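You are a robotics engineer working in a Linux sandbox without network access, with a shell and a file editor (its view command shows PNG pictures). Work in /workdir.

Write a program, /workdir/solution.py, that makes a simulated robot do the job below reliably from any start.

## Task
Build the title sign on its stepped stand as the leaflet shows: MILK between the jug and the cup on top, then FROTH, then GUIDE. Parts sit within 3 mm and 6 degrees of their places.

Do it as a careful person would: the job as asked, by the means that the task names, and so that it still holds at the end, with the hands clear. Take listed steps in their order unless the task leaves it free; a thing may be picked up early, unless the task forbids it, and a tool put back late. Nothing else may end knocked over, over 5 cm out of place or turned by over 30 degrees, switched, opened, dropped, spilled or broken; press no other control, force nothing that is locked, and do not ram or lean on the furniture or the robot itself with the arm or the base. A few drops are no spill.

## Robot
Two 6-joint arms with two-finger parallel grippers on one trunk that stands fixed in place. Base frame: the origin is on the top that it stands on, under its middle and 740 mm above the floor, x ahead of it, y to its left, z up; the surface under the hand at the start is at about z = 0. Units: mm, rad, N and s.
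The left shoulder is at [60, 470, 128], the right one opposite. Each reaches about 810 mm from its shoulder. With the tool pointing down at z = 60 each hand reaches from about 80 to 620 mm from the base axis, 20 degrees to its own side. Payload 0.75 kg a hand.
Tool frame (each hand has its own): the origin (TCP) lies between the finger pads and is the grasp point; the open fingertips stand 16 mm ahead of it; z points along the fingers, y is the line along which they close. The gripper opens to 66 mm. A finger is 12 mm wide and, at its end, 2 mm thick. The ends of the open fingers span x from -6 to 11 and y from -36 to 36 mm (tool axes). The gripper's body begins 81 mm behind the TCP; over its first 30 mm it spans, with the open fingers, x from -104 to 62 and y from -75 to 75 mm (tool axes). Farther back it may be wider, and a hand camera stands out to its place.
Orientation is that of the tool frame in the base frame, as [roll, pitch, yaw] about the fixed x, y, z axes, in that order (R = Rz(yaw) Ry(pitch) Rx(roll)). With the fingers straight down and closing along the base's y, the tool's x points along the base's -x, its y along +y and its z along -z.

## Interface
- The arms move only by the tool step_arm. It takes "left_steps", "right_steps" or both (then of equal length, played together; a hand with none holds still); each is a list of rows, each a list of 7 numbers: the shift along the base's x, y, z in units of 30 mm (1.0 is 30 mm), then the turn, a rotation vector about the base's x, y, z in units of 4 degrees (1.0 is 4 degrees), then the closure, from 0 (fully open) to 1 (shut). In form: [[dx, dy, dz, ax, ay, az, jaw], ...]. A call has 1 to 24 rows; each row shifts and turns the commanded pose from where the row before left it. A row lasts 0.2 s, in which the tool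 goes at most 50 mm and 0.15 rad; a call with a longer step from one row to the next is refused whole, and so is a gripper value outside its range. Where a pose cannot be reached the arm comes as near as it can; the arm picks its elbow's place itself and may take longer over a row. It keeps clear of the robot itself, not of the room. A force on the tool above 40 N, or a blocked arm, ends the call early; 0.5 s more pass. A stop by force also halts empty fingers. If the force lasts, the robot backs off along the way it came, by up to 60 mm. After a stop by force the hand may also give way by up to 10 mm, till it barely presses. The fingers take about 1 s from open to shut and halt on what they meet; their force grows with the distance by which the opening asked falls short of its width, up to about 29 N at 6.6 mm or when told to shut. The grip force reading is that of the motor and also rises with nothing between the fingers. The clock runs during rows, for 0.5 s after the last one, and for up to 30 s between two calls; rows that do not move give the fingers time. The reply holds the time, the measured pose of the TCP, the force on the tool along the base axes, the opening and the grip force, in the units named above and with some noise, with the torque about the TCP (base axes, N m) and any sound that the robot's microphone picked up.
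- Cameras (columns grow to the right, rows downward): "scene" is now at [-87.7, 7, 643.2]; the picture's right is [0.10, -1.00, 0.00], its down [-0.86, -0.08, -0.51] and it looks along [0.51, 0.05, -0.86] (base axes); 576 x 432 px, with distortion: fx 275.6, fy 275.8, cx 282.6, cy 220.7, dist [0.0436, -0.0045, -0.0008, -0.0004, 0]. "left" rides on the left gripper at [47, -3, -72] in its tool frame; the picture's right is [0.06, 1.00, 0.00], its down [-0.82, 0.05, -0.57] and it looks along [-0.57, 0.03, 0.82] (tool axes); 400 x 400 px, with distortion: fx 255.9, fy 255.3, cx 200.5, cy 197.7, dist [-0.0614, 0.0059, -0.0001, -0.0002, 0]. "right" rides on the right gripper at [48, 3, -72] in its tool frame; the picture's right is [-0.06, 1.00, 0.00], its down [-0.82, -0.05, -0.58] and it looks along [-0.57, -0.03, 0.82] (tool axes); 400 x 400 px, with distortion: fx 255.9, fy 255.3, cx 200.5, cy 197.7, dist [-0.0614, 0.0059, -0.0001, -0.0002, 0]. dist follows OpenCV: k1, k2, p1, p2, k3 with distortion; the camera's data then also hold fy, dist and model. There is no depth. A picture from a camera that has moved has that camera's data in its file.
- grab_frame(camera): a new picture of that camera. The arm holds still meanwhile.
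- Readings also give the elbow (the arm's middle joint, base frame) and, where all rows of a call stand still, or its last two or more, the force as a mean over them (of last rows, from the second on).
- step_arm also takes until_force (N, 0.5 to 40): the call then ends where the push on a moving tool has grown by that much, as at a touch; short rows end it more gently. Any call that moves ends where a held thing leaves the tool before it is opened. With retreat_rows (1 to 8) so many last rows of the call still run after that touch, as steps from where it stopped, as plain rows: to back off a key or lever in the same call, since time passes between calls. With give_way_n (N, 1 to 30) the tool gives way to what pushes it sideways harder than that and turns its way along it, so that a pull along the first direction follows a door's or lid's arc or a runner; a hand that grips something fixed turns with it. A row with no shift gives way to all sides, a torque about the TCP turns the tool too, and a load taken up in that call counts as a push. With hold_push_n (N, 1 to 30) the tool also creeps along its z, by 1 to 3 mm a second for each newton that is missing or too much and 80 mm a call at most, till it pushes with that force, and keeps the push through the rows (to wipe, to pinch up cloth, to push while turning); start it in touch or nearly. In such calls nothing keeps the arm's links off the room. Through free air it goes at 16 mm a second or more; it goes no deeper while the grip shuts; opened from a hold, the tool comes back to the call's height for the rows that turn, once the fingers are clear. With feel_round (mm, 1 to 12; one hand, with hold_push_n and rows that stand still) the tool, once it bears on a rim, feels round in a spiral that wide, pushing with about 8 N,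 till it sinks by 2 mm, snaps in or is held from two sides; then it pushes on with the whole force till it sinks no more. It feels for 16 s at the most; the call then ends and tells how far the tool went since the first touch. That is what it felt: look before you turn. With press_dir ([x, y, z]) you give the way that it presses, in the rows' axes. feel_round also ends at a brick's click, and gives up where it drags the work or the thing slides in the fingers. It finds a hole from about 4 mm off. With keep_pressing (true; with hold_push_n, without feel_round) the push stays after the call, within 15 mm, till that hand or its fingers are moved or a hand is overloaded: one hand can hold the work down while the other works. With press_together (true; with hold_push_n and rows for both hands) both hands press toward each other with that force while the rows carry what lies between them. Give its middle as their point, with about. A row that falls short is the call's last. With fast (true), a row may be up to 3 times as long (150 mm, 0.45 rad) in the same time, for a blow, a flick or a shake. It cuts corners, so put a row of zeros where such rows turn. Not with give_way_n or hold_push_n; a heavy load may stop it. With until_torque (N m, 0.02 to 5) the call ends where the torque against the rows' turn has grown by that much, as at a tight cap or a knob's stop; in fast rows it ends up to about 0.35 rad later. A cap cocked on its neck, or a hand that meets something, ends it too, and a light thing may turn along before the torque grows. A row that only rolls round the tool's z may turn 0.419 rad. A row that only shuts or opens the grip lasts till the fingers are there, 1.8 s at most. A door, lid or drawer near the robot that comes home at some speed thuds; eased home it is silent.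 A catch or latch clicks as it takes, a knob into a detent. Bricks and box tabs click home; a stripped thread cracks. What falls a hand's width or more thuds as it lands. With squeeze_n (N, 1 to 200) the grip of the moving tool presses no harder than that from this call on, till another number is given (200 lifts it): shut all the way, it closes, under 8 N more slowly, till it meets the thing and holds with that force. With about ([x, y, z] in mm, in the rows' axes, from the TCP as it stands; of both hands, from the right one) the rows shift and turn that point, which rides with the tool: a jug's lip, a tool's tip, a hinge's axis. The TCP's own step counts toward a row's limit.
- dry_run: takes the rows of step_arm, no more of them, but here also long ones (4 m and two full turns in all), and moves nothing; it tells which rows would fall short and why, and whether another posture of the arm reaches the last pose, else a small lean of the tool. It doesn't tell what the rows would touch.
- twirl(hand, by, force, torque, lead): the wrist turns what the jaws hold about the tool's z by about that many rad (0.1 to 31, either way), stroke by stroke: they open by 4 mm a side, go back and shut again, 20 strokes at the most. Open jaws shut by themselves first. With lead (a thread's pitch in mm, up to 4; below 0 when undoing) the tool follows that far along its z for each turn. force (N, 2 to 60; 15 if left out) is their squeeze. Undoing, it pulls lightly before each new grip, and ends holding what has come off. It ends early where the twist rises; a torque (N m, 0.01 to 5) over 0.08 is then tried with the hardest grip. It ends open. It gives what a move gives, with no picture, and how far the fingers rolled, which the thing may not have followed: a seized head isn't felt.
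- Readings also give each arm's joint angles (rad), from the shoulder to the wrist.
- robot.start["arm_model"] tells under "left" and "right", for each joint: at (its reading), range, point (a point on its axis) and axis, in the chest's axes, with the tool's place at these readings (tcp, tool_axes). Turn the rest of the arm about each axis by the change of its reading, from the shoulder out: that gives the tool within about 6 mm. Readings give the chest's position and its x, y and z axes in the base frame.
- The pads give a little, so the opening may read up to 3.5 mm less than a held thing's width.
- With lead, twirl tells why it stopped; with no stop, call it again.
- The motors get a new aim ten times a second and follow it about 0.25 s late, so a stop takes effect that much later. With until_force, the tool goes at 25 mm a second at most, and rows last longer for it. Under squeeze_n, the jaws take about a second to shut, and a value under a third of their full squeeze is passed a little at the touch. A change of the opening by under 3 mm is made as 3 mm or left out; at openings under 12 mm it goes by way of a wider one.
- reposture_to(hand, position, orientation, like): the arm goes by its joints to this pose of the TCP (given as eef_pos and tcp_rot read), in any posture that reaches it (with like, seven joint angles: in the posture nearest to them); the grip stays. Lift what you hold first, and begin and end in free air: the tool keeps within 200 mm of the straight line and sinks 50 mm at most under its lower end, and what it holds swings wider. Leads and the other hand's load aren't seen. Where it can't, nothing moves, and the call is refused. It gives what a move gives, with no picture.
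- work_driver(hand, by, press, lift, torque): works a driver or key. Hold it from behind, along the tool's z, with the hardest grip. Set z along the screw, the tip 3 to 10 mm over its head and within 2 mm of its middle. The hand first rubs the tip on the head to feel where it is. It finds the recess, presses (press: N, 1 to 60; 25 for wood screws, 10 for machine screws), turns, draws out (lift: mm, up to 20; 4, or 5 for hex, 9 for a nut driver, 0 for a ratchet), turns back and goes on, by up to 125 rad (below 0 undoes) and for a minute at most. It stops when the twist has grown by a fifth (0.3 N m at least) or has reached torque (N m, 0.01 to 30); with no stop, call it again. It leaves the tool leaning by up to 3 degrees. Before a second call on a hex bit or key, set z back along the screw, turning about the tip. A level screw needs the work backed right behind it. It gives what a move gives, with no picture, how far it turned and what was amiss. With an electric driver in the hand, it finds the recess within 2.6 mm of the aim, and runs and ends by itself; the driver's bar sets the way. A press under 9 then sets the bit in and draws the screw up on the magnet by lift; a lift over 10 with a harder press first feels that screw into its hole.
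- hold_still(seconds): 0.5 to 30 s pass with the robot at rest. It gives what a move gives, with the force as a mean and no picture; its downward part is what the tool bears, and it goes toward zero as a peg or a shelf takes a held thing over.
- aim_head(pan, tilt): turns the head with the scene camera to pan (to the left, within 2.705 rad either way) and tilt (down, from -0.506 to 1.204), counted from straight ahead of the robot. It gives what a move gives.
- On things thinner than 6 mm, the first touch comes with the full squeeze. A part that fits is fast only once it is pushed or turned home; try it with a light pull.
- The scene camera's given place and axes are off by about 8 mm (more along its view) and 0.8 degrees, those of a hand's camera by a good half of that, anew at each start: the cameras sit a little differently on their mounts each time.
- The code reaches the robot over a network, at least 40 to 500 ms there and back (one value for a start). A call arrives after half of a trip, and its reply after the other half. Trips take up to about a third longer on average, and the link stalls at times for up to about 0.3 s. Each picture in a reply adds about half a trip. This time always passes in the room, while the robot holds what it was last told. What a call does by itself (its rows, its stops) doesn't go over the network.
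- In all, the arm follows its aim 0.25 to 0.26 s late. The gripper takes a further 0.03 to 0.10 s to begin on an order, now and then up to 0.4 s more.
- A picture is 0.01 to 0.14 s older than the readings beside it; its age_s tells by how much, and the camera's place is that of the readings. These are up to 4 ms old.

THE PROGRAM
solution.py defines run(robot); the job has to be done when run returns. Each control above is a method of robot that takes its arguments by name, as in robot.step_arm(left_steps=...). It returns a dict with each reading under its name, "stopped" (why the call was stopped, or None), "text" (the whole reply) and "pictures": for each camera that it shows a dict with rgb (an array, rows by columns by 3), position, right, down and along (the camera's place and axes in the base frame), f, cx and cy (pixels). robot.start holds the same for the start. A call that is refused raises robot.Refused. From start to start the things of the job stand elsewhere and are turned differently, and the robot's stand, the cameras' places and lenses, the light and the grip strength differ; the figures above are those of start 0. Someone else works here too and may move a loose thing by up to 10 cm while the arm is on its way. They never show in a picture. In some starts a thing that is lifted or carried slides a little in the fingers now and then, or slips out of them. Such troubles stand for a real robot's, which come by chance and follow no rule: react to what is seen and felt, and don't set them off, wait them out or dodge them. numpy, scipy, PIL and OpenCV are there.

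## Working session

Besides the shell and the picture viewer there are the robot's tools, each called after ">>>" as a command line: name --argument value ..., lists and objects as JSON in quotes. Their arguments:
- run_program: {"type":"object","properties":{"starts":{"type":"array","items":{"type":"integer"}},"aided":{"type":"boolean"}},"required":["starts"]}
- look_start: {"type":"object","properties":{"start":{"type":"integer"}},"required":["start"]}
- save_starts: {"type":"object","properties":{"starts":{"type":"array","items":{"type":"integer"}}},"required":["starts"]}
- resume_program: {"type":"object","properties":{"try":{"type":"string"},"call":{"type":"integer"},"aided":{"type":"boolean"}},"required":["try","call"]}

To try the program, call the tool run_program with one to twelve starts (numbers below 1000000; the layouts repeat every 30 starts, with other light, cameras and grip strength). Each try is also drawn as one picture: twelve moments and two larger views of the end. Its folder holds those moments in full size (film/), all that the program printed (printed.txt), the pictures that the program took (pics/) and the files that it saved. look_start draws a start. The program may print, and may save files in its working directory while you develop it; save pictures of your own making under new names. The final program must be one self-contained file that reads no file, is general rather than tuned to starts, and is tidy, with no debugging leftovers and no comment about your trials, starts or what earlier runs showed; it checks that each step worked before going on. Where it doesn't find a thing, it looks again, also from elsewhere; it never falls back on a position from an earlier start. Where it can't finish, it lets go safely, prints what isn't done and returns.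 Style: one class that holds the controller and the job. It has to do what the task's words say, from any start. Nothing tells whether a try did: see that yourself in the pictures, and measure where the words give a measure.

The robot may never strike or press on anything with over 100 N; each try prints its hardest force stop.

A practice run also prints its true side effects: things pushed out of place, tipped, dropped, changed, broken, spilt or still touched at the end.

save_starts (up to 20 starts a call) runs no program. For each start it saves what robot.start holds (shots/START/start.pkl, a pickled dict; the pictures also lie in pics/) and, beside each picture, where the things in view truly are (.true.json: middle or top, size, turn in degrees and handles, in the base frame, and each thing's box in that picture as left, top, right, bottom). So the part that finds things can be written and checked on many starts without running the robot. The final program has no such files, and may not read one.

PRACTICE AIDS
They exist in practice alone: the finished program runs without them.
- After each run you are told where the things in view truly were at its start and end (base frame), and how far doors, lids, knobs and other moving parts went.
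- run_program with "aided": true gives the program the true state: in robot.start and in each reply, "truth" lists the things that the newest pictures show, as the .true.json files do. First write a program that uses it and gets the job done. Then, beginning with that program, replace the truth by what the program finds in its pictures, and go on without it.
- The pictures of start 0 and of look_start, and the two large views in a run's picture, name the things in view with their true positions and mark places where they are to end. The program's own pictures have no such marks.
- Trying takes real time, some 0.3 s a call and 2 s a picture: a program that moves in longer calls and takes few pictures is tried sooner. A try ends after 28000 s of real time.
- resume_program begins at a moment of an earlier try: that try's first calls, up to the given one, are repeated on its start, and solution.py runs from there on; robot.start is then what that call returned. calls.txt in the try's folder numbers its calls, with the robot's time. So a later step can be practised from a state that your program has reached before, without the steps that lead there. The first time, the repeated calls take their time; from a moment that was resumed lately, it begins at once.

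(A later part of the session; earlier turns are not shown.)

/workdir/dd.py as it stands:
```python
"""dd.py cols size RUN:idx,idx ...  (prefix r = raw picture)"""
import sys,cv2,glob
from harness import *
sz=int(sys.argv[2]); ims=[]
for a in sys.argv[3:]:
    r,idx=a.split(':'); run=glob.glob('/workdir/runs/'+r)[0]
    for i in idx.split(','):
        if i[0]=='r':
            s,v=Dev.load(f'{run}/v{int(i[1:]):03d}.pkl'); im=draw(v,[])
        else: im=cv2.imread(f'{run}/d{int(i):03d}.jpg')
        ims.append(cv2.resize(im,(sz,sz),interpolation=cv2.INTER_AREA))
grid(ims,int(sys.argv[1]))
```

```bash
cd /workdir && sed -n 300,372p runs/032_start248/log.txt | cut -c1-170
```

```text
     press3 [ 2.6 -2.6  3.6] -> [ 0.9 -1.3  7.6  3.7  3.3  0.1]
     press1 [-0. -0. -2.] -> [-0.4 -0.4 -0.2  0.2 -0.   0. ]
  view 91 r insert_piece c308 t652 sc 0.81 [-0.2  0.3 -0.1 -0.1  0.1 -0. ] low:
  view 92 r release c312 t659 sc 0.74 [ 0.  -0.   0.  -0.1 -0.  -0. ] low:
     misfit jug 0.83 [ 0. -0.  0. -0. -0.  0.] False
PLAN c312 t659 (0, 5) cup right final cost 10.9 f1 lean 38 at [-2.  0. 21.] cpu 0.8
     take cup right (288 -490 11 y76 t0) w12 cost 5.6 
  view 93 r take c315 t670 sc 0.84 [-0.3  0.1  0.2 -0.  -0.  -0.1] low:
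     confirm cup 0.80 -> 0.80 own 0.80
     settle [1.  1.2 1.2] 1
  view 94 r take c317 t672 sc 0.81 [-0.1 -0.2  0.3 -0.  -0.1 -0.1] low:
     confirm cup 0.79 -> 0.79 own 0.79
     settle [ 0.6 -0.2 -0.4] 1
     settle [-0.7 -0.6  0.1] 1
     shut 11.0
     held 0.58 [ 0.1 -0.1 -0.3 -0.3  0.2 -0.1]
  view 96 r check c325 t689 sc 0.74 [-0.1  0.   0.1 -0.   0.  -0.1] low:
     held 0.54 [ 0.1  0.1  0.2  0.2  0.2 -0.2]
     confirm stand 0.73 -> 0.73 own 0.70
  view 97 r check c327 t693 sc 0.80 [ 0.3 -0.   0.2  0.   0.  -0.1] low:
     held 0.51 [ 0.3 -0.1  0.  -0.1 -0.3  0. ]
     confirm rail6 0.79 -> 0.79 own 0.79
  view 98 r check c329 t696 sc 0.74 [ 0.2 -0.3  0.  -0.   0.   0. ] low:
     held 0.53 [ 0.2 -0.   0.  -0.  -0.2 -0. ]
     confirm rail6 0.73 -> 0.73 own 0.65
     settle [-0.1  0.1  0.1] 0
     press3 [ 2.6 -2.6  3.6] -> [ 1.3 -0.9  6.7  3.8  3.6  0.1]
     press1 [ 0.  0. -2.] -> [ 0.3  1.   0.1  0.1  0.3 -0.4]
  view 99 r insert_piece c332 t703 sc 0.73 [ 0.3  0.1 -0.   0.  -0.  -0.1] low: stand 0.46/70
  view 100 r release c336 t711 sc 0.70 [-0.1 -0.1 -0.  -0.   0.  -0. ] low: M 0.33/26
     misfit cup 0.77 [ 0. -0.  0.  0. -0. -0.] False
PLAN c336 t711 (1, 2) O right final cost 3.1 f1 lean 0 at [10.  0. 27.] cpu 0.9
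     take O right (443 -388 21 y-90 t0) w12 cost 3.1 
  view 101 r take c338 t716 sc 0.71 [ 0.3 -0.1 -0.1  0.2  0.1  0.1] low:
     confirm O 0.76 -> 0.76 own 0.76
     settle [-0.2 -0.2  0.4] 1
  view 102 r take c340 t718 sc 0.73 [-0.2 -0.2  0.1  0.2 -0.   0. ] low:
     confirm O 0.82 -> 0.82 own 0.82
     settle [-0.6  1.8  0.2] 1
     settle [ 0.8  0.1 -0. ] 1
     shut 11.0
  view 103 r take c345 t725 sc 0.68 [ 0.1  0.1 -0.5  0.   0.   0. ] low:
     held 0.73 [-0.1 -0.2  0.2 -0.3  0.   0.1]
  view 104 r check c347 t730 sc 0.67 [-0.1 -0.1  0.3 -0.1  0.1  0. ] low: rail6 0.49/96
     held 0.59 [-0.  -0.1 -0.  -0.1  0.2  0.1]
     confirm stand 0.66 -> 0.66 own 0.59
  view 105 r check c349 t732 sc 0.73 [ 0.1 -0.1  0.3 -0.1 -0.1 -0. ] low: rail6 0.50/53
     held 0.77 [-0.   0.   0.1  0.   0.1  0.1]
     confirm rail5 0.71 -> 0.71 own 0.57
  view 106 r check c351 t735 sc 0.72 [ 0.2  0.1  0.2 -0.1 -0.1 -0.1] low:
     held 0.74 [ 0.5 -0.4  0.2 -0.6 -0.8 -0. ]
     confirm rail5 0.72 -> 0.72 own 0.65
PRINT Setback: something is in the way of the hand
  view 107 h head_survey c356 t746 sc 0.73 [-0.3  0.1 -0.  -0.   0.  -0. ] low: M 0.20/63
  view 108 h head_survey c358 t748 sc 0.74 [-0.3  0.3 -0.2 -0.   0.  -0.1] low: M 0.25/61
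  view 109 h head_survey c360 t752 sc 0.73 [ 0.9 -0.1  0.4  0.  -0.   0. ] low: M 0.25/72
  view 110 r recover c361 t752 sc 0.70 [-0.  -0.4  0.   0.3 -0.  -0. ] low:
     held 0.75 [ 0.8  0.1 -0.2  0.2 -1.3  0.1]
PLAN c361 t752 (1, 2) O right final cost 10.0 f1 lean 0 at [10.  0. 25.] cpu 0.3
  view 111 r check c363 t758 sc 0.66 [ 0.   0.   0.1 -0.   0.   0. ] low: rail6 0.49/96
     held 0.63 [ 0.2  0.   0.1  0.1 -0.5  0. ]
     confirm stand 0.65 -> 0.65 own 0.63
  view 112 r check c365 t762 sc 0.72 [ 0.  -0.  -0.1 -0.1 -0.  -0. ] low: rail6 0.50/53
     held 0.76 [ 0.1  0.   0.4  0.  -0.1  0. ]
     confirm rail5 0.71 -> 0.71 own 0.53
  view 113 r check c367 t764 sc 0.71 [ 0.1  0.2  0.2 -0.1 -0.1 -0.1] low:
     held 0.73 [ 0.4 -0.2  0.2 -0.3 -0.5 -0.2]
     confirm rail5 0.70 -> 0.70 own 0.55
PRINT Setback: something is in the way of the hand
  view 114 h head_survey c372 t775 sc 0.73 [ 0.1  0.1 -0.2 -0.  -0.  -0. ] low: M 0.22/62
  view 115 h head_survey c374 t778 sc 0.74 [-0.3  0.1 -0.2 -0.   0.  -0. ] low: M 0.25/60
  view 116 h head_survey c376 t781 sc 0.73 [ 0.7 -0.2  0.2  0.  -0.   0. ] low: M 0.24/72
  view 117 r recover c377 t781 sc 0.69 [-0.1 -0.3 -0.1  0.2 -0.  -0. ] low:
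```

```bash
cd /workdir && sed -n 208,300p runs/032_start248/log.txt | grep -v "settle\|confirm" | cut -c1-150; python dd.py 4 400 032_start248:73,74,75,76,88,89,91,92,96,100,104,106
```

```text
PLAN c216 t480 (0, 1) M right final cost 2.5 f1 lean 30 at [ 8.  0. 27.] cpu 0.6
     take M right (443 -342 21 y-90 t0) w12 cost 2.0 
  view 64 r take c218 t485 sc 0.71 [ 0.3 -0.1 -0.3  0.2  0.1  0. ] low:
  view 65 r take c220 t487 sc 0.70 [-0.  -0.2  0.   0.2  0.   0. ] low:
     shut 11.0
  view 66 r take c227 t497 sc 0.70 [ 0.1  0.3 -0.3  0.1  0.   0. ] low: I 0.44/29
     held 0.73 [ 0.4 -0.1 -0.4 -0.2  0.1 -0.1]
  view 67 r check c229 t502 sc 0.79 [ 0.1 -0.1  0.2 -0.1  0.   0. ] low:
     held 0.80 [-0.1 -0.  -0.2  0.  -0.2  0. ]
  view 68 r check c231 t505 sc 0.80 [-0.  -0.3  0.2 -0.1  0.   0. ] low:
     held 0.81 [ 0.7  0.   0.1  0.  -0.3 -0. ]
  view 69 r check c233 t508 sc 0.78 [ 0.  -0.   0.2 -0.1  0.1 -0. ] low:
     held 0.76 [-0.2  0.2  0.   0.2  0.2 -0.1]
     press3 [ 2.6 -2.6  3.6] -> [ 1.6 -1.3  5.7  3.4  3.5 -0.2]
     press1 [ 0. -0. -2.] -> [ 0.  -0.2  0.2  0.   0.3  0.1]
  view 70 r insert_piece c236 t515 sc 0.76 [-0.2  0.2 -0.1 -0.1 -0.1 -0. ] low:
  view 71 r release c240 t522 sc 0.74 [-0.  -0.1  0.1 -0.1  0.   0. ] low:
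     misfit M 0.87 [-0.  0.  0. -0.  0. -0.] False
PLAN c240 t522 (0, 4) K left spot (215 0 11 y0 t0) cost 16.5 f-1 lean 0 at [-10.   0.  24.] cpu 1.6
     take K left (433 152 20 y-67 t0) w12 cost 1.9 
  view 72 l take c243 t534 sc 0.71 [-0.1 -0.2  0.4 -0.   0.1 -0. ] low: stand 0.18/87
  view 73 l take c245 t536 sc 0.72 [-0.  -0.2  0.7  0.1  0.  -0. ] low: stand 0.20/90
     shut 11.4
  view 74 l take c250 t543 sc 0.71 [ 0.1  0.  -0.2  0.   0.  -0. ] low: stand 0.15/60
     held 0.66 [ 0.6  0.2 -1.5  0.3  0.4 -0.1]
  view 75 l set_down c252 t548 sc 0.76 [ 0.1  0.1  0.3  0.3  0.  -0.1] low:
     held 0.77 [ 0.  -0.   0.1  0.  -0.   0.1]
     press1 [-0.  0. -4.] -> [ 0.2 -1.   0.1 -0.1 -0.4  0.2]
  view 76 l release c258 t558 sc 0.77 [-0.1  0.1  0.1  0.2 -0.  -0. ] low:
PLAN c258 t558 (0, 4) K right final cost 2.6 f1 lean 10 at [-2.  0. 24.] cpu 0.7
     take K right (216 -1 11 y-0 t0) w12 cost 2.5 
  view 77 r take c262 t573 sc 0.65 [-0.4  0.1 -0.2  0.1  0.   0.1] low:
  view 78 r take c265 t576 sc 0.75 [-0.3  0.2 -0.2 -0.   0.1  0.2] low:
     shut 11.4
     held 0.75 [-0.4 -0.3 -0.1 -0.8  0.2 -0.5]
  view 80 r check c273 t590 sc 0.74 [ 0.2 -0.1 -0.1  0.   0.   0. ] low: stand 0.38/112
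     held 0.67 [-0.2  0.1 -0.1  0.  -0.   0.1]
  view 81 r check c275 t594 sc 0.73 [-0.  0. -0.  0.  0. -0.] low:
     held 0.73 [ 0.   0.   0.   0.1 -0.  -0. ]
  view 82 r check c277 t596 sc 0.72 [ 0.  -0.1  0.2  0.  -0.1  0. ] low:
     held 0.76 [ 0.  -0.   0.  -0.   0.  -0.1]
     press3 [ 2.6 -2.6  3.6] -> [ 1.4 -1.2  5.3  3.3  3.1 -0.3]
     press1 [ 0. -0. -2.] -> [ 0.9 -0.6 -0.2 -0.1  0.1 -0.2]
  view 83 r insert_piece c282 t607 sc 0.79 [ 0.   0.3 -0.1 -0.1 -0.   0. ] low:
  view 84 r release c286 t612 sc 0.72 [ 0.   0.3  0.1 -0.   0.1  0.1] low:
     misfit K 0.74 [ 0.  0.  0. -0. -0. -0.] False
PLAN c286 t612 (0, 0) jug right final cost 6.9 f1 lean 38 at [-6.  0. 27.] cpu 0.5
     take jug right (316 -378 11 y-7 t0) w12 cost 3.5 
  view 85 r take c288 t618 sc 0.95 [ 0.6  0.4 -0.1 -0.1  0.   0.1] low:
  view 86 r take c291 t622 sc 0.89 [ 0.2  0.3  0.1 -0.1  0.   0.1] low:
     shut 10.6
     held 0.74 [-0.2  0.   0.4 -0.   0.6 -0.1]
  view 88 r check c298 t636 sc 0.70 [-0.1  0.2 -0.1  0.   0.1  0. ] low:
     held 0.75 [ 0.2 -0.  -0.1  0.1 -0.5  0. ]
  view 89 r check c300 t638 sc 0.71 [-0.3 -0.  -0.2 -0.1 -0.   0. ] low:
     held 0.76 [-0.1 -0.   0.  -0.   0.2  0.1]
  view 90 r check c302 t641 sc 0.71 [-0.1  0.  -0.1  0.   0.  -0. ] low:
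     held 0.71 [-0.2 -0.   0.  -0.   0.1 -0. ]
     press3 [ 2.6 -2.6  3.6] -> [ 0.9 -1.3  7.6  3.7  3.3  0.1]
```

View /workdir/tmp/a.png

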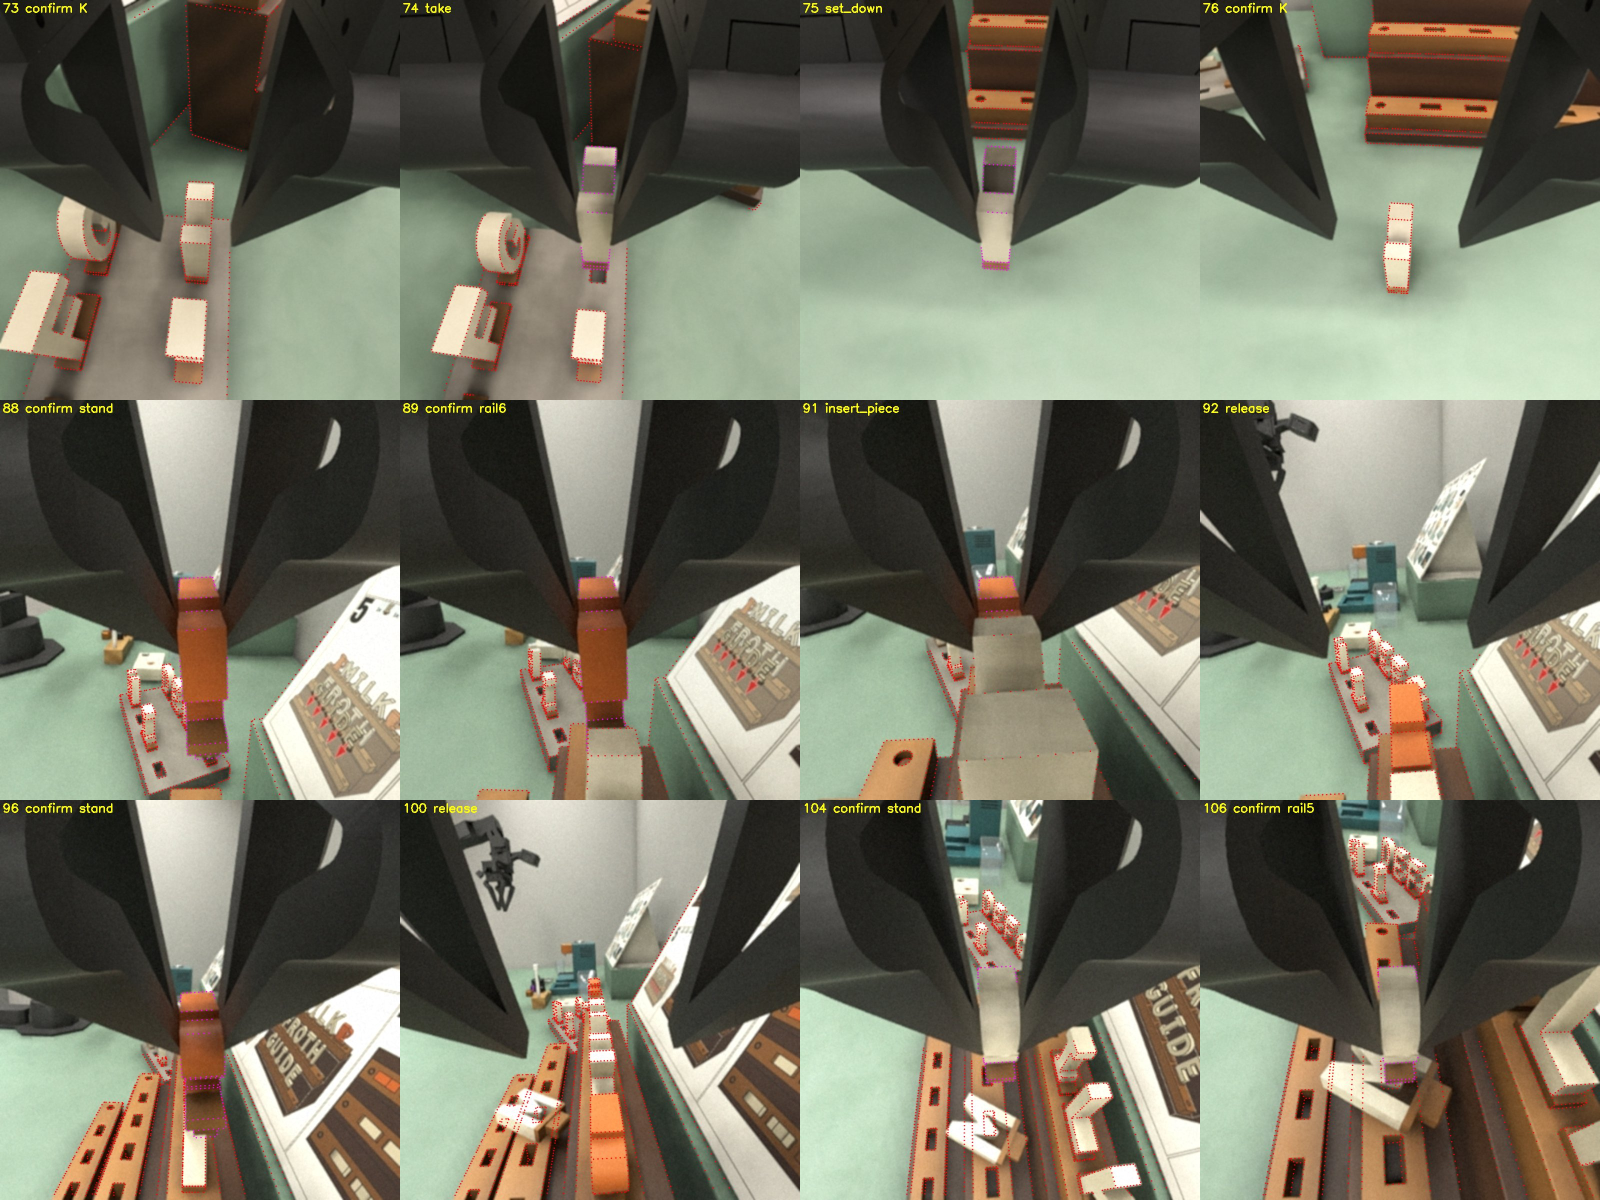

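```bash
cd /workdir && ls && wc -l src/*.py && ls runs | tail -30 && cat build.sh
```

```text
__pycache__
ba.py
build.sh
core.py
dd.py
dev.py
devpart.py
ds.py
ends.py
ev_held.py
exp_insert.py
glyphs.py
harness.py
hj.py
hv.py
kin.py
lib.py
log.txt
main_drop.py
main_full.py
main_hand.py
main_survey.py
mk_held.py
pics
runs
sheet.py
shots
solution.py
src
st.py
start0
t1.py
t10.py
t11.py
t12.py
t13.py
t14.py
t15.py
t16.py
t17.py
t18.py
t19.py
t2.py
t20.py
t21.py
t22.py
t23.py
t24.py
t25.py
t26.py
t27.py
t28.py
t29.py
t3.py
t30.py
t31.py
t32.py
t33.py
t34.py
t35.py
t36.py
t37.py
t38.py
t39.py
t4.py
t40.py
t41.py
t42.py
t43.py
t44.py
t45.py
t46.py
t47.py
t48.py
t49.py
t5.py
t50.py
t51.py
t52.py
t53.py
t54.py
t6.py
t7.py
t8.py
t9.py
tmp
trk.py
vis.py
    96 src/a_geometry.py
   197 src/b_shapes.py
   319 src/c_vision.py
   267 src/d_find.py
   142 src/e_arm.py
   137 src/f_plan.py
   490 src/g_core.py
   227 src/h_survey.py
   145 src/i_plan.py
   217 src/j_handle.py
   123 src/k_job.py
  2360 total
030_start201
030_start203
030_start204
030_start208
030_start209
030_start211
031_start212
031_start213
031_start214
031_start216
031_start217
031_start219
031_start220
031_start222
031_start233
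031_start234
031_start241
031_start271
032_start222
032_start224
032_start225
032_start228
032_start229
032_start233
032_start234
032_start235
032_start236
032_start237
032_start240
032_start248
#!/bin/bash
# core.py = the real program. No argument: solution.py = the final file; else core + dev hooks + main ($1)
cd /workdir && cat src/[a-z]_*.py > core.py
if [ -n "$1" ]; then cat core.py devpart.py $1 > solution.py
else { cat core.py; printf '\n\ndef run(robot):\n    SignBuilder(robot).build()\n'; } > solution.py; fi
```

```bash
cd /workdir && cat src/k_job.py
```

```text
    # ------------------------------------------------------------ the job

    @property
    def holder(self):
        return next((arm for arm in self.arms if arm.held), None)

    def spare(self, seat):
        """The parts that could fill a seat; one that lies on the stand has to go first."""
        parts = [part for part in self.all_of(kind_for(seat)) if not among(part, self.placed.values())]
        return [part for part in parts if clearance(apply(part.pose, part.shape.points), [self.stand]) < 3] or parts

    def survey(self):
        self.head_survey()
        for arm in self.arms:
            self.calibrate(arm)
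        self.find_pieces()

    def clear_round_stand(self):
        """Moves the loose pieces that the finished rows would hem in."""
        self.put_aside()
        for part in self.all_of(*GLYPHS):
            if part.parent is None and clearance(middle(part)[None], [self.stand]) < 50:
                self.bring_out(part)

    def fill(self, seat):
        """Brings a part to a seat, by way of the table if the grip has to change."""
        kind = kind_for(seat)
        for _ in range(5):
            if self.holder and (self.holder.unsure or self.holder.held.kind != kind):
                self.put_aside()
            if not self.holder and not self.spare(seat):
                self.find_rails() if seat[1] is None else self.find_pieces()
                if not self.spare(seat):
                    return print('The %s cannot be found.' % kind)
            move = self.plan(seat)
            if move is None:
                if self.holder:
                    self.put_aside()
                else:
                    self.bring_out(self.spare(seat)[0])
                continue
            arm, part, grip = move.start.arm, move.start.part, move.start.grip
            attempt = [(seat, arm.name, grip.facing), (seat, arm.name, id(grip.entry))]
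            self.failures.update(attempt)
            if not arm.held:
                self.take(arm, part, grip)
            if move.final:
                view = self.seat_rail(arm, seat, move.goal) if seat[1] is None else self.insert_piece(arm, seat)
                self.placed[seat] = part
                return self.accept(seat, [view])
            self.set_down(arm, move.goal)
            self.failures.subtract(attempt)
        raise Setback('no good grip on the %s' % kind)

    def accept(self, seat, views):
        """Keeps a part as placed only if the views show it in its seat."""
        part = self.placed[seat]
        verdict = self.judge(seat, views)
        if verdict.score < SEEN:
            self.lose(part, middle(part))
            raise Setback('the %s is not to be seen in its place' % part.kind)
        if not verdict.seated:
            del self.placed[seat]
            self.put_on_map(part, verdict.pose, (1, 1, 1), (1, 1, 1), part.parent)
            raise Setback('the %s does not sit right' % part.kind)

    def recover(self):
        """Draws the hands up and looks the table over again."""
        for arm in self.arms:
            self.rise(arm, 0 if arm.parked else 40)
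        if self.holder:
            self.head_survey()
            self.holder.pressed = True
            self.look(self.holder)
        else:
            self.find_rails() if self.mishap else self.head_survey()

    def persist(self, step, *arguments, tries=6):
        """Runs a step, and again after each setback, refused call or failed fit; tells whether it ran through."""
        for attempt in range(tries):
            try:
                if attempt:
                    self.recover()
                step(*arguments)
                return True
            except (Setback, self.robot.Refused, ValueError, LookupError) as setback:
                print('Setback:', setback)
        return False

    def review(self):
        """Looks at the sign from the front with both hands; a piece that isn't right counts as not placed."""
        self.head_survey()
        views = []
        for arm, x in product(self.arms, (70, 0)):
            views.append(self.look_at(apply(self.stand.pose, (-x * arm.side, 0, 95)), 210,
                                      heading(self.stand.pose) + 90 - 20 * arm.side, 42, [arm]))
        for seat in [seat for seat in self.placed if seat[1] is not None]:
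            try:
                self.accept(seat, views)
            except Setback as setback:
                print('Setback:', setback)

    def do_step(self, seats):
        """Fills the seats of one of the leaflet's steps; any that fail are tried again after the others."""
        for row, slot in seats * 3:
            if (row, slot) not in self.placed and (slot is None or (row, None) in self.placed):
                self.persist(self.fill, (row, slot), tries=4)

    def build(self):
        if self.persist(self.survey):
            self.persist(self.clear_round_stand, tries=3)
            for _ in range(3):
                before = len(self.placed)
                for seats in LEAFLET_STEPS:
                    self.do_step(seats)
                progress = len(self.placed) > before
                self.persist(self.put_aside, tries=3)
                self.persist(self.review, tries=2)
                if len(self.placed) == len(SEATS) or not progress:
                    break
        self.persist(self.park, *self.arms, tries=3)
        undone = [kind_for(seat) for seat in SEATS if seat not in self.placed]
        print('Not in place: ' + ', '.join(undone) if undone else 'The sign is built.')
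```

```bash
cd /workdir && cat src/j_handle.py src/i_plan.py
```

```text
    # ------------------------------------------------------------ handling

    def check(self, arm, thing):
        if not self.confirm(self.look(arm), thing):
            raise Setback('the %s is not where it was' % thing.kind)

    def lose(self, part, place):
        """Takes a part off the map, to be looked for near this place first."""
        self.take_off_map(part)
        self.mishap = True
        place = landing(place + 30 * UP, place * (1, 1, 0), self.things)
        self.hints += [Record(paint=paint, place=place, merit=2.5)
                       for paint, kinds in PAINTED.items() if part.kind in kinds]

    def offset(self, arm, pose):
        """The held part's pose, seen from the given one."""
        return inv(pose) @ self.tool(arm) @ arm.hold

    def draw_back(self, arm, way):
        """Moves the hand out: straight as far as the arm reaches, then up with a lean."""
        poses = [frame(distance * way) @ self.tool(arm) for distance in (15, 30, 45)]
        poses = [pose for pose in poses if self.joints(arm, pose) is not None]
        if poses:
            self.glide(arm, poses)
        self.rise(arm, 45 - 15 * len(poses))

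    def take(self, arm, part, grip):
        """Grips a part and lifts it clear."""
        def aim(distance):
            return frame(distance * approach(grip, part.pose)) @ part.pose @ grip.entry

        arm.grip, arm.opening = grip, grip.width + grip.play
        self.travel(arm, aim(45))
        for distance in (22, 18):
            if not self.confirm(self.look(arm), part):
                self.lose(part, middle(part))
                raise Setback('the %s is not where it was' % part.kind)
            self.settle(arm, aim(distance), 2, tries=2)
        if norm(self.settle(arm, aim(0), 1.2)) > 5:
            raise Setback('the fingers did not get down around the %s' % part.kind)
        self.set_jaws(arm, 0)
        if arm.width < EMPTY_OPENING or abs(arm.width + 0.8 - grip.width) > 2.5 and not grip.rough:
            self.set_jaws(arm, grip.width + grip.play)
            self.loosen(part, 3, 5)
            raise Setback('the fingers did not close on the %s' % part.kind)
        ideal = inv(grip.pose)
        arm.held, arm.hold = part, nudge(ideal, gap(inv(self.tool(arm)) @ part.pose, ideal) * (1, 0, 1, 0, 1, 0))
        if part.parent is not None:
            self.loosen(list(ancestry(part))[-1], 1, 0.5)
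        self.take_off_map(part)
        arm.pressed, arm.unsure = False, grip.rough
        self.draw_back(arm, UP)
        self.look(arm)

    def release(self, arm, pose, doubt, parent=None):
        """Lets go of the part at this pose and draws back; returns a view of it."""
        part, arm.held = arm.held, None
        self.put_on_map(part, pose, *doubt, parent)
        self.set_jaws(arm, min(arm.width + 1 + OPEN_TO_LEAVE, FULL_OPENING))
        self.draw_back(arm, approach(arm.grip, pose))
        self.set_jaws(arm, max(50, arm.opening))
        if arm.unsure:
            self.lose(part, middle(part))
        return self.look(arm)

    def set_down(self, arm, pose):
        """Lowers the held part till it rests on the table, and lets go."""
        def aim(height):
            return shift(z=height) @ pose @ inv(arm.hold)

        def miss():
            return gap(self.tool(arm) @ arm.hold, pose)

        part = arm.held
        self.bad_spots.append(pose[:2, 3])
        self.travel(arm, aim(35))
        self.look(arm)
        self.settle(arm, aim(20 if arm.unsure else 8), 2, arm.hold[:3, 3], 3)
        for height in (10, 3, -4, -10) if arm.unsure else (-4, -7, -10):
            self.glide(arm, [aim(height)], 3, False)
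            if miss()[2] > height + 3:
                break
        if miss()[2] > 5 and not arm.unsure:
            arm.unsure = True
            raise Setback('the %s does not come down on the table' % part.kind)
        view = self.release(arm, nudge(pose, miss() * (1, 1, 0, 0, 0, 1)), (2, 2))
        if not arm.unsure and not self.confirm(view, part):
            self.lose(part, middle(part))
            raise Setback('the %s did not stay as it was put down' % part.kind)
        self.bad_spots.pop()

    def put_aside(self):
        """Frees the hand of what it holds, on a bare spot of the table."""
        arm = self.holder
        if arm is None:
            return
        part, grip = arm.held, self.present_grip()
        # A rail held on its side is let go at a slant from which it falls flat.
        slants = [turn(x=48), turn(x=-48)] if is_rail(part) else [frame(axes=(self.tool(arm) @ arm.hold)[:3, :3])]
        slants = [shift(z=-apply(slant, part.shape.points)[:, 2].min()) @ slant for slant in slants]
        for rests in (rests_of(part), slants):
            spots = self.free_spots(part, rests)[:900]
            costs = [cost + self.resting_cost(arm, grip, part, pose) for cost, pose in spots]
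            if min(costs, default=np.inf) < np.inf:
                return self.set_down(arm, spots[np.argmin(costs)][1])
            arm.unsure = True
        raise Setback('no room to put the %s down' % part.kind)

    def bring_out(self, part):
        """Moves a part that is hard to get at, or lies awry, to the open table."""
        for fine in (False, True):
            choices = product(self.arms, grips_for(part.kind) + rough_grips(part, fine), [part], [part.pose])
            ways = self.ways(self.resting_cost, choices, None)[:40]
            if len(ways) > 15:
                break
        if not ways:
            raise Setback('the %s cannot be reached' % part.kind)
        way = ways[7 * self.failures[part.kind] % len(ways)]
        self.failures[part.kind] += 1
        self.take(way.arm, part, way.grip)
        self.put_aside()

    def come_over(self, arm, aim, support):
        """Brings the held part over its support, looking first from above the whole stand."""
        lowest = apply(aim() @ arm.hold, arm.held.shape.low)[2]
        top = max(apply(thing.pose, thing.shape.high)[2] for thing in self.family(self.stand))
        joints = self.joints(arm, aim())
        high = None if joints is None else self.raised(arm, joints, top + 15 - lowest)
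        if high is not None and top > lowest:
            self.travel(arm, self.tool(arm, high))
            self.check(arm, self.stand)
        self.travel(arm, aim())
        self.check(arm, support)

    def insert_piece(self, arm, seat):
        """Dips a corner of the tab into the slot, slides it into the slot's corner and rights it."""
        rail, facing = self.placed[seat[0], None], arm.grip.facing

        def aim(x, y, height, tip=5):
            return (self.seat_poses(seat)[0] @ shift(facing * x, -y, height + TAB) @ tipped(facing, tip)
                    @ inv(arm.hold))

        def standing_out():
            return self.offset(arm, self.seat_poses(seat)[0])[2, 3]

        self.come_over(arm, lambda: aim(-1.5, -1.5, 22), rail)
        for attempt in range(4):
            self.glide(arm, [aim(-1.5, -1.5, 5)])
            self.check(arm, rail)
            self.settle(arm, aim(-1.5, -1.5, 4), 0.8, apply(arm.hold, (0, 0, -TAB)))
            self.glide(arm, [aim(-1.5, -1.5, -3), aim(2.5, 2.5, -4), aim(2, 2, -8, 3)], 3, False)
            for radius in (2, 4):
                if standing_out() > TAB - 3:
                    self.glide(arm, [aim(x, y, -6, 3) for x, y in circle(radius)], 3, False)
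            if standing_out() <= TAB - 3:
                self.glide(arm, [aim(0, 0, -TAB - 2, 0)], 3, False)
                if standing_out() > 1:
                    self.glide(arm, [aim(x, y, -TAB - 5, 0) for x, y in circle(1.5) + [(0, 0)]], 3, False)
                self.absorb(self.snap(arm))
                aside = norm(self.offset(arm, self.seat_poses(seat)[0])[:2, 3])
                if standing_out() < (5 if attempt else 2.5) and aside < 5:
                    return self.release(arm, self.seat_poses(seat)[0], IN_SLOT, rail)
            self.glide(arm, [shift(z=TAB + 6 - standing_out()) @ self.tool(arm)], 6)
        raise Setback('the %s does not go into its slot' % arm.held.kind)

    def seat_rail(self, arm, seat, goal):
        """Lowers the rail on to its pegs and rubs it round till both holes have dropped over them."""
        stand, way_round = self.stand, turn(z=180 * (goal[:3, 0] @ self.stand.pose[:3, 0] < 0))

        def aim(x, y, height, yaw=0.0, roll=4):
            return (self.seat_poses(seat)[0] @ shift(x, y, height) @ turn(x=roll * (seat[0] > 0), z=yaw)
                    @ way_round @ inv(arm.hold))

        def heights():
            return apply(self.offset(arm, self.seat_poses(seat)[0]), [(-PEG_X, 0, 0), (PEG_X, 0, 0)])[:, 2]

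        self.come_over(arm, lambda: aim(0, 0, 36), stand)
        for _ in range(4):
            self.glide(arm, [aim(0, 0, 19)])
            self.check(arm, stand)
            self.settle(arm, aim(0, 0, 18), 0.8, arm.hold[:3, 3])
            self.glide(arm, [aim(0, 0, 5)], 3, False)
            for radius in (1.5, 3, 4.5, 3, 1.5):
                if heights().mean() < 2.5:
                    break
                depth = heights().mean() - 7
                self.glide(arm, [aim(x, y, depth, 0.4 * (-1) ** i) for i, (x, y) in enumerate(circle(radius))],
                           3, False)
            self.glide(arm, [aim(0, 0, max(heights().mean() - 6, -3), roll=3)], 3, False)
            self.look(arm)
            if heights().max() < 6.5:
                return self.release(arm, self.seat_poses(seat)[0] @ way_round, ON_PEGS, stand)
            self.glide(arm, [shift(z=19 - heights().min()) @ self.tool(arm)], 6)
            self.look(arm)
        raise Setback('the rail does not go over its pegs')

    def judge(self, seat, views):
        """The pose of a placed part that the views support best, its seat being given the benefit."""
        part = self.placed[seat]
        others = [thing for thing in self.things if thing is not part]
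        copy, rail = make_thing(part.kind, part.pose), is_rail(part)
        goal = min(self.seat_poses(seat), key=lambda pose: apart(pose, part.pose)[1])

        def support(pose):
            results = [best_fit(view, copy, others, [pose], spread(pose, 1, 0.4 if rail else 2)) for view in views]
            return Record(pose=pose, evidence=sum(result[0] for result in results if np.isfinite(result[0])),
                          score=max(result[1] for result in results), seated=pose is goal)

        best = support(goal)
        best.evidence += 10 + 0.2 * abs(best.evidence)
        for view, height in product(views, (0, 4, 8, 12)):
            _, score, pose = best_fit(view, copy, others, [shift(z=height) @ goal],
                                      spread(goal, 2, (2, 1, 1) if rail else 3))
            if score > SEEN and norm(gap(pose, goal) / np.repeat((3, 6 * DEG), 3)) > 1:
                best = max(best, support(pose), key=lambda result: result.evidence)
        return best

    # ------------------------------------------------------------ planning

    def seat_poses(self, seat):
        """The poses that a part may have in a seat; a rail may lie either way round."""
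        row, slot = seat
        if slot is None:
            return [self.stand.pose @ shift(0, *STEP_SEATS[row]) @ turn(z=yaw) for yaw in (0, 180)]
        rail = self.placed[row, None]
        reversed_ = rail.pose[:3, 0] @ self.stand.pose[:3, 0] < 0
        return [rail.pose @ turn(z=180 * reversed_) @ shift(slot_x(slot, len(ROWS[row])), 0, RAIL_HEIGHT)]

    def reach_cost(self, arm, *tools):
        """How awkward these tool poses are for the arm; infinite if one is out of reach."""
        cost = 0.0
        for tool in tools:
            joints = self.joints(arm, tool)
            behind_pole = tool[0, 3] < 110 and tool[1, 3] * arm.side < 0
            if joints is None or behind_pole or joints[2] < 0.45 \
                    or min(*joints - JOINT_LOW, *JOINT_HIGH - joints) < 0.05:
                return np.inf
            cramped = 200 - norm((tool[:3, 3] - shoulder(arm.side))[:2])
            cost = max(cost, 25 * max(0, 1 - joints[2]) ** 2 + 8 * max(0, abs(joints[5]) - 2.6)
                       + max(0, cramped) / 6 + 20 * max(0, 0.45 - joints[4]))
        return cost

    def crowding_cost(self, tool, width, play, way, but):
        """How near the hand comes to other things, its fingers shut and open, and on its way in."""
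        shut, wide = (apply(tool, hand_points(width + extra)) for extra in (0, play))
        if way[2] < 0.98:
            wide = np.vstack([wide, wide + 20 * way, wide + 45 * way])
        room, clutter = self.space(wide, but)
        room = min(room, wide[:, 2].min())
        if room < -1:
            return np.inf
        return max(0, 5 - room) ** 2 / 2 + max(0, 1 - self.space(shut, but)[0]) + max(0, -clutter) / 2

    def resting_cost(self, arm, grip, part, pose):
        """The cost of a grip on a part that rests at this pose."""
        tool, way = pose @ (grip.entry if pose is part.pose else grip.pose), approach(grip, pose)
        if tool[2, 2] > -0.3 or way[2] < 0.45:
            return np.inf
        cost = self.reach_cost(arm, tool, shift(z=45) @ tool, frame(45 * way) @ tool)
        if cost < np.inf:
            cost += self.crowding_cost(tool, grip.width, grip.play, way, [part]) + 6 * (1 - way[2])
        if cost < 30 and norm((tool[:3, 3] - shoulder(arm.side))[:2]) < 200:
            rows = self.rows(arm, [self.joints(arm, tool)])
            cost += 40 * ('fall short' in self.robot.dry_run(**{arm.name + '_steps': rows})['text'])
        return cost

    def seating_cost(self, arm, grip, part, pose):
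        if not grip.facing:
            return np.inf
        tool, rail = pose @ grip.pose, is_rail(part)
        hover = shift(z=40) @ pose @ tipped(grip.facing, 0 if rail else 5) @ grip.pose
        cost = self.reach_cost(arm, tool, shift(z=40) @ tool, hover)
        if cost < np.inf:
            cost += self.crowding_cost(tool, grip.width, OPEN_TO_LEAVE, UP, [part] + [self.stand] * rail)
        if rail and pose[2, 3] < STEP_SEATS[0][1] - 10:
            # A leaning hand's back finger would come down on the edge of the next step.
            cost += 5 * max(0, np.arccos(-tool[2, 2].clip(-1, 1)) / DEG - 9)
        return cost

    def free_spots(self, part, rests):
        """Poses in which the part could rest on bare table, with the cost of being hemmed in."""
        others = [thing for thing in self.things + self.obstacles if thing is not part]
        outline, spots = box_points(part.shape.low, part.shape.high, 14), []
        for x, y, yaw, rest in product(range(110, 420, 35), steps(315, 35), range(0, 360, 30), rests):
            pose = level(x, y, 0, yaw) @ rest
            points = apply(pose, outline)
            if not cell_values(self.clutter, points).any():
                room = clearance(points, others)
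                if room > 12:
                    tried = sum(norm(spot - (x, y)) < 60 for spot in self.bad_spots)
                    spots.append((max(0, 50 - room) / 10 + np.hypot(x - 220, y) / 200 + 10 * tried, pose))
        return sorted(spots, key=lambda spot: spot[0])

    def present_grip(self):
        """The grip of the hand that holds something, as it is by now."""
        return Record(**{**vars(self.holder.grip), 'pose': inv(self.holder.hold)})

    def ways(self, cost_of, choices, seat):
        """The feasible ones of the (arm, grip, part, pose) choices, the cheapest first."""
        found = []
        for arm, grip, part, pose in choices:
            cost = grip.cost + cost_of(arm, grip, part, pose)
            cost += 2 * self.failures[seat, arm.name, grip.facing] + 8 * self.failures[seat, arm.name, id(grip.entry)]
            if cost < np.inf:
                found.append(Record(cost=cost, arm=arm, grip=grip, part=part, pose=pose))
        return sorted(found, key=lambda way: way.cost)

    def plan(self, seat):
        """The next move toward filling a seat, if there is one: straight there, or to a spot for a better grip."""
        every, holder, best = grips_for(kind_for(seat)), self.holder, Record(cost=np.inf)
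        parts = [holder.held] if holder else self.spare(seat)
        for grips in ([grip for grip in every if grip.cost < UNUSUAL], every):
            if best.cost < 2.5 * REGRIP_COST:
                break
            if holder:
                starts = [Record(cost=0, arm=holder, grip=self.present_grip(), part=holder.held)]
                grips = grips + [starts[0].grip]
            else:
                starts = self.ways(self.resting_cost, [(arm, grip, part, part.pose) for arm, grip, part
                                                       in product(self.arms, grips, parts)], seat)
            ends = self.ways(self.seating_cost, product(self.arms, grips, parts[:1], self.seat_poses(seat)), seat)
            for start, end in product(starts, ends):
                cost = start.cost + end.cost - end.grip.cost
                if start.arm is end.arm and start.grip is end.grip and cost < best.cost:
                    best = Record(cost=cost, start=start, goal=end.pose, final=True)
            best = self.best_spot(starts, ends, rests_of(parts[0])[:1], best)
        if best.cost > 5 * REGRIP_COST and not is_rail(parts[0]):
            uprighting = [Record(cost=2.5 * REGRIP_COST, arm=arm, grip=grip, part=parts[0])
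                          for arm, grip in product(self.arms, every) if stands_up(grip)]
            best = self.best_spot(starts, uprighting, RESTS[1:], best)
        return best if best.cost < np.inf else None

    def best_spot(self, starts, ends, rests, best):
        """The cheapest move to the table from which one of the ends can follow, if it beats `best`."""
        def varied(ways):
            firsts = {}
            for way in ways:
                if any((rest @ way.grip.pose)[2, 2] < -0.45 for rest in rests):
                    firsts.setdefault((way.arm.name, *way.grip.pose[:3, :3].round(1).flat), way)
            return list(firsts.values())[:8]

        def cheapest(ways, pose, limit):
            found = np.inf, None
            for way in ways:
                if way.cost < min(found[0], limit):
                    cost = way.cost + self.resting_cost(way.arm, way.grip, way.part, pose)
                    found = min(found, (cost, way), key=lambda item: item[0])
            return found

        starts, ends = varied(starts), varied(ends)
        if not starts or not ends or best.cost < REGRIP_COST + starts[0].cost + ends[0].cost:
            return best
        for cost, pose in self.free_spots(starts[0].part, rests)[:1000]:
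            allowance = best.cost - REGRIP_COST - cost - 1
            if allowance < starts[0].cost + ends[0].cost:
                break
            first, start = cheapest(starts, pose, allowance - ends[0].cost)
            second = cheapest(ends, pose, allowance - first)[0] if first < np.inf else np.inf
            if first + second < allowance:
                best = Record(cost=REGRIP_COST + cost + first + second, start=start, goal=pose, final=False)
        return best
```

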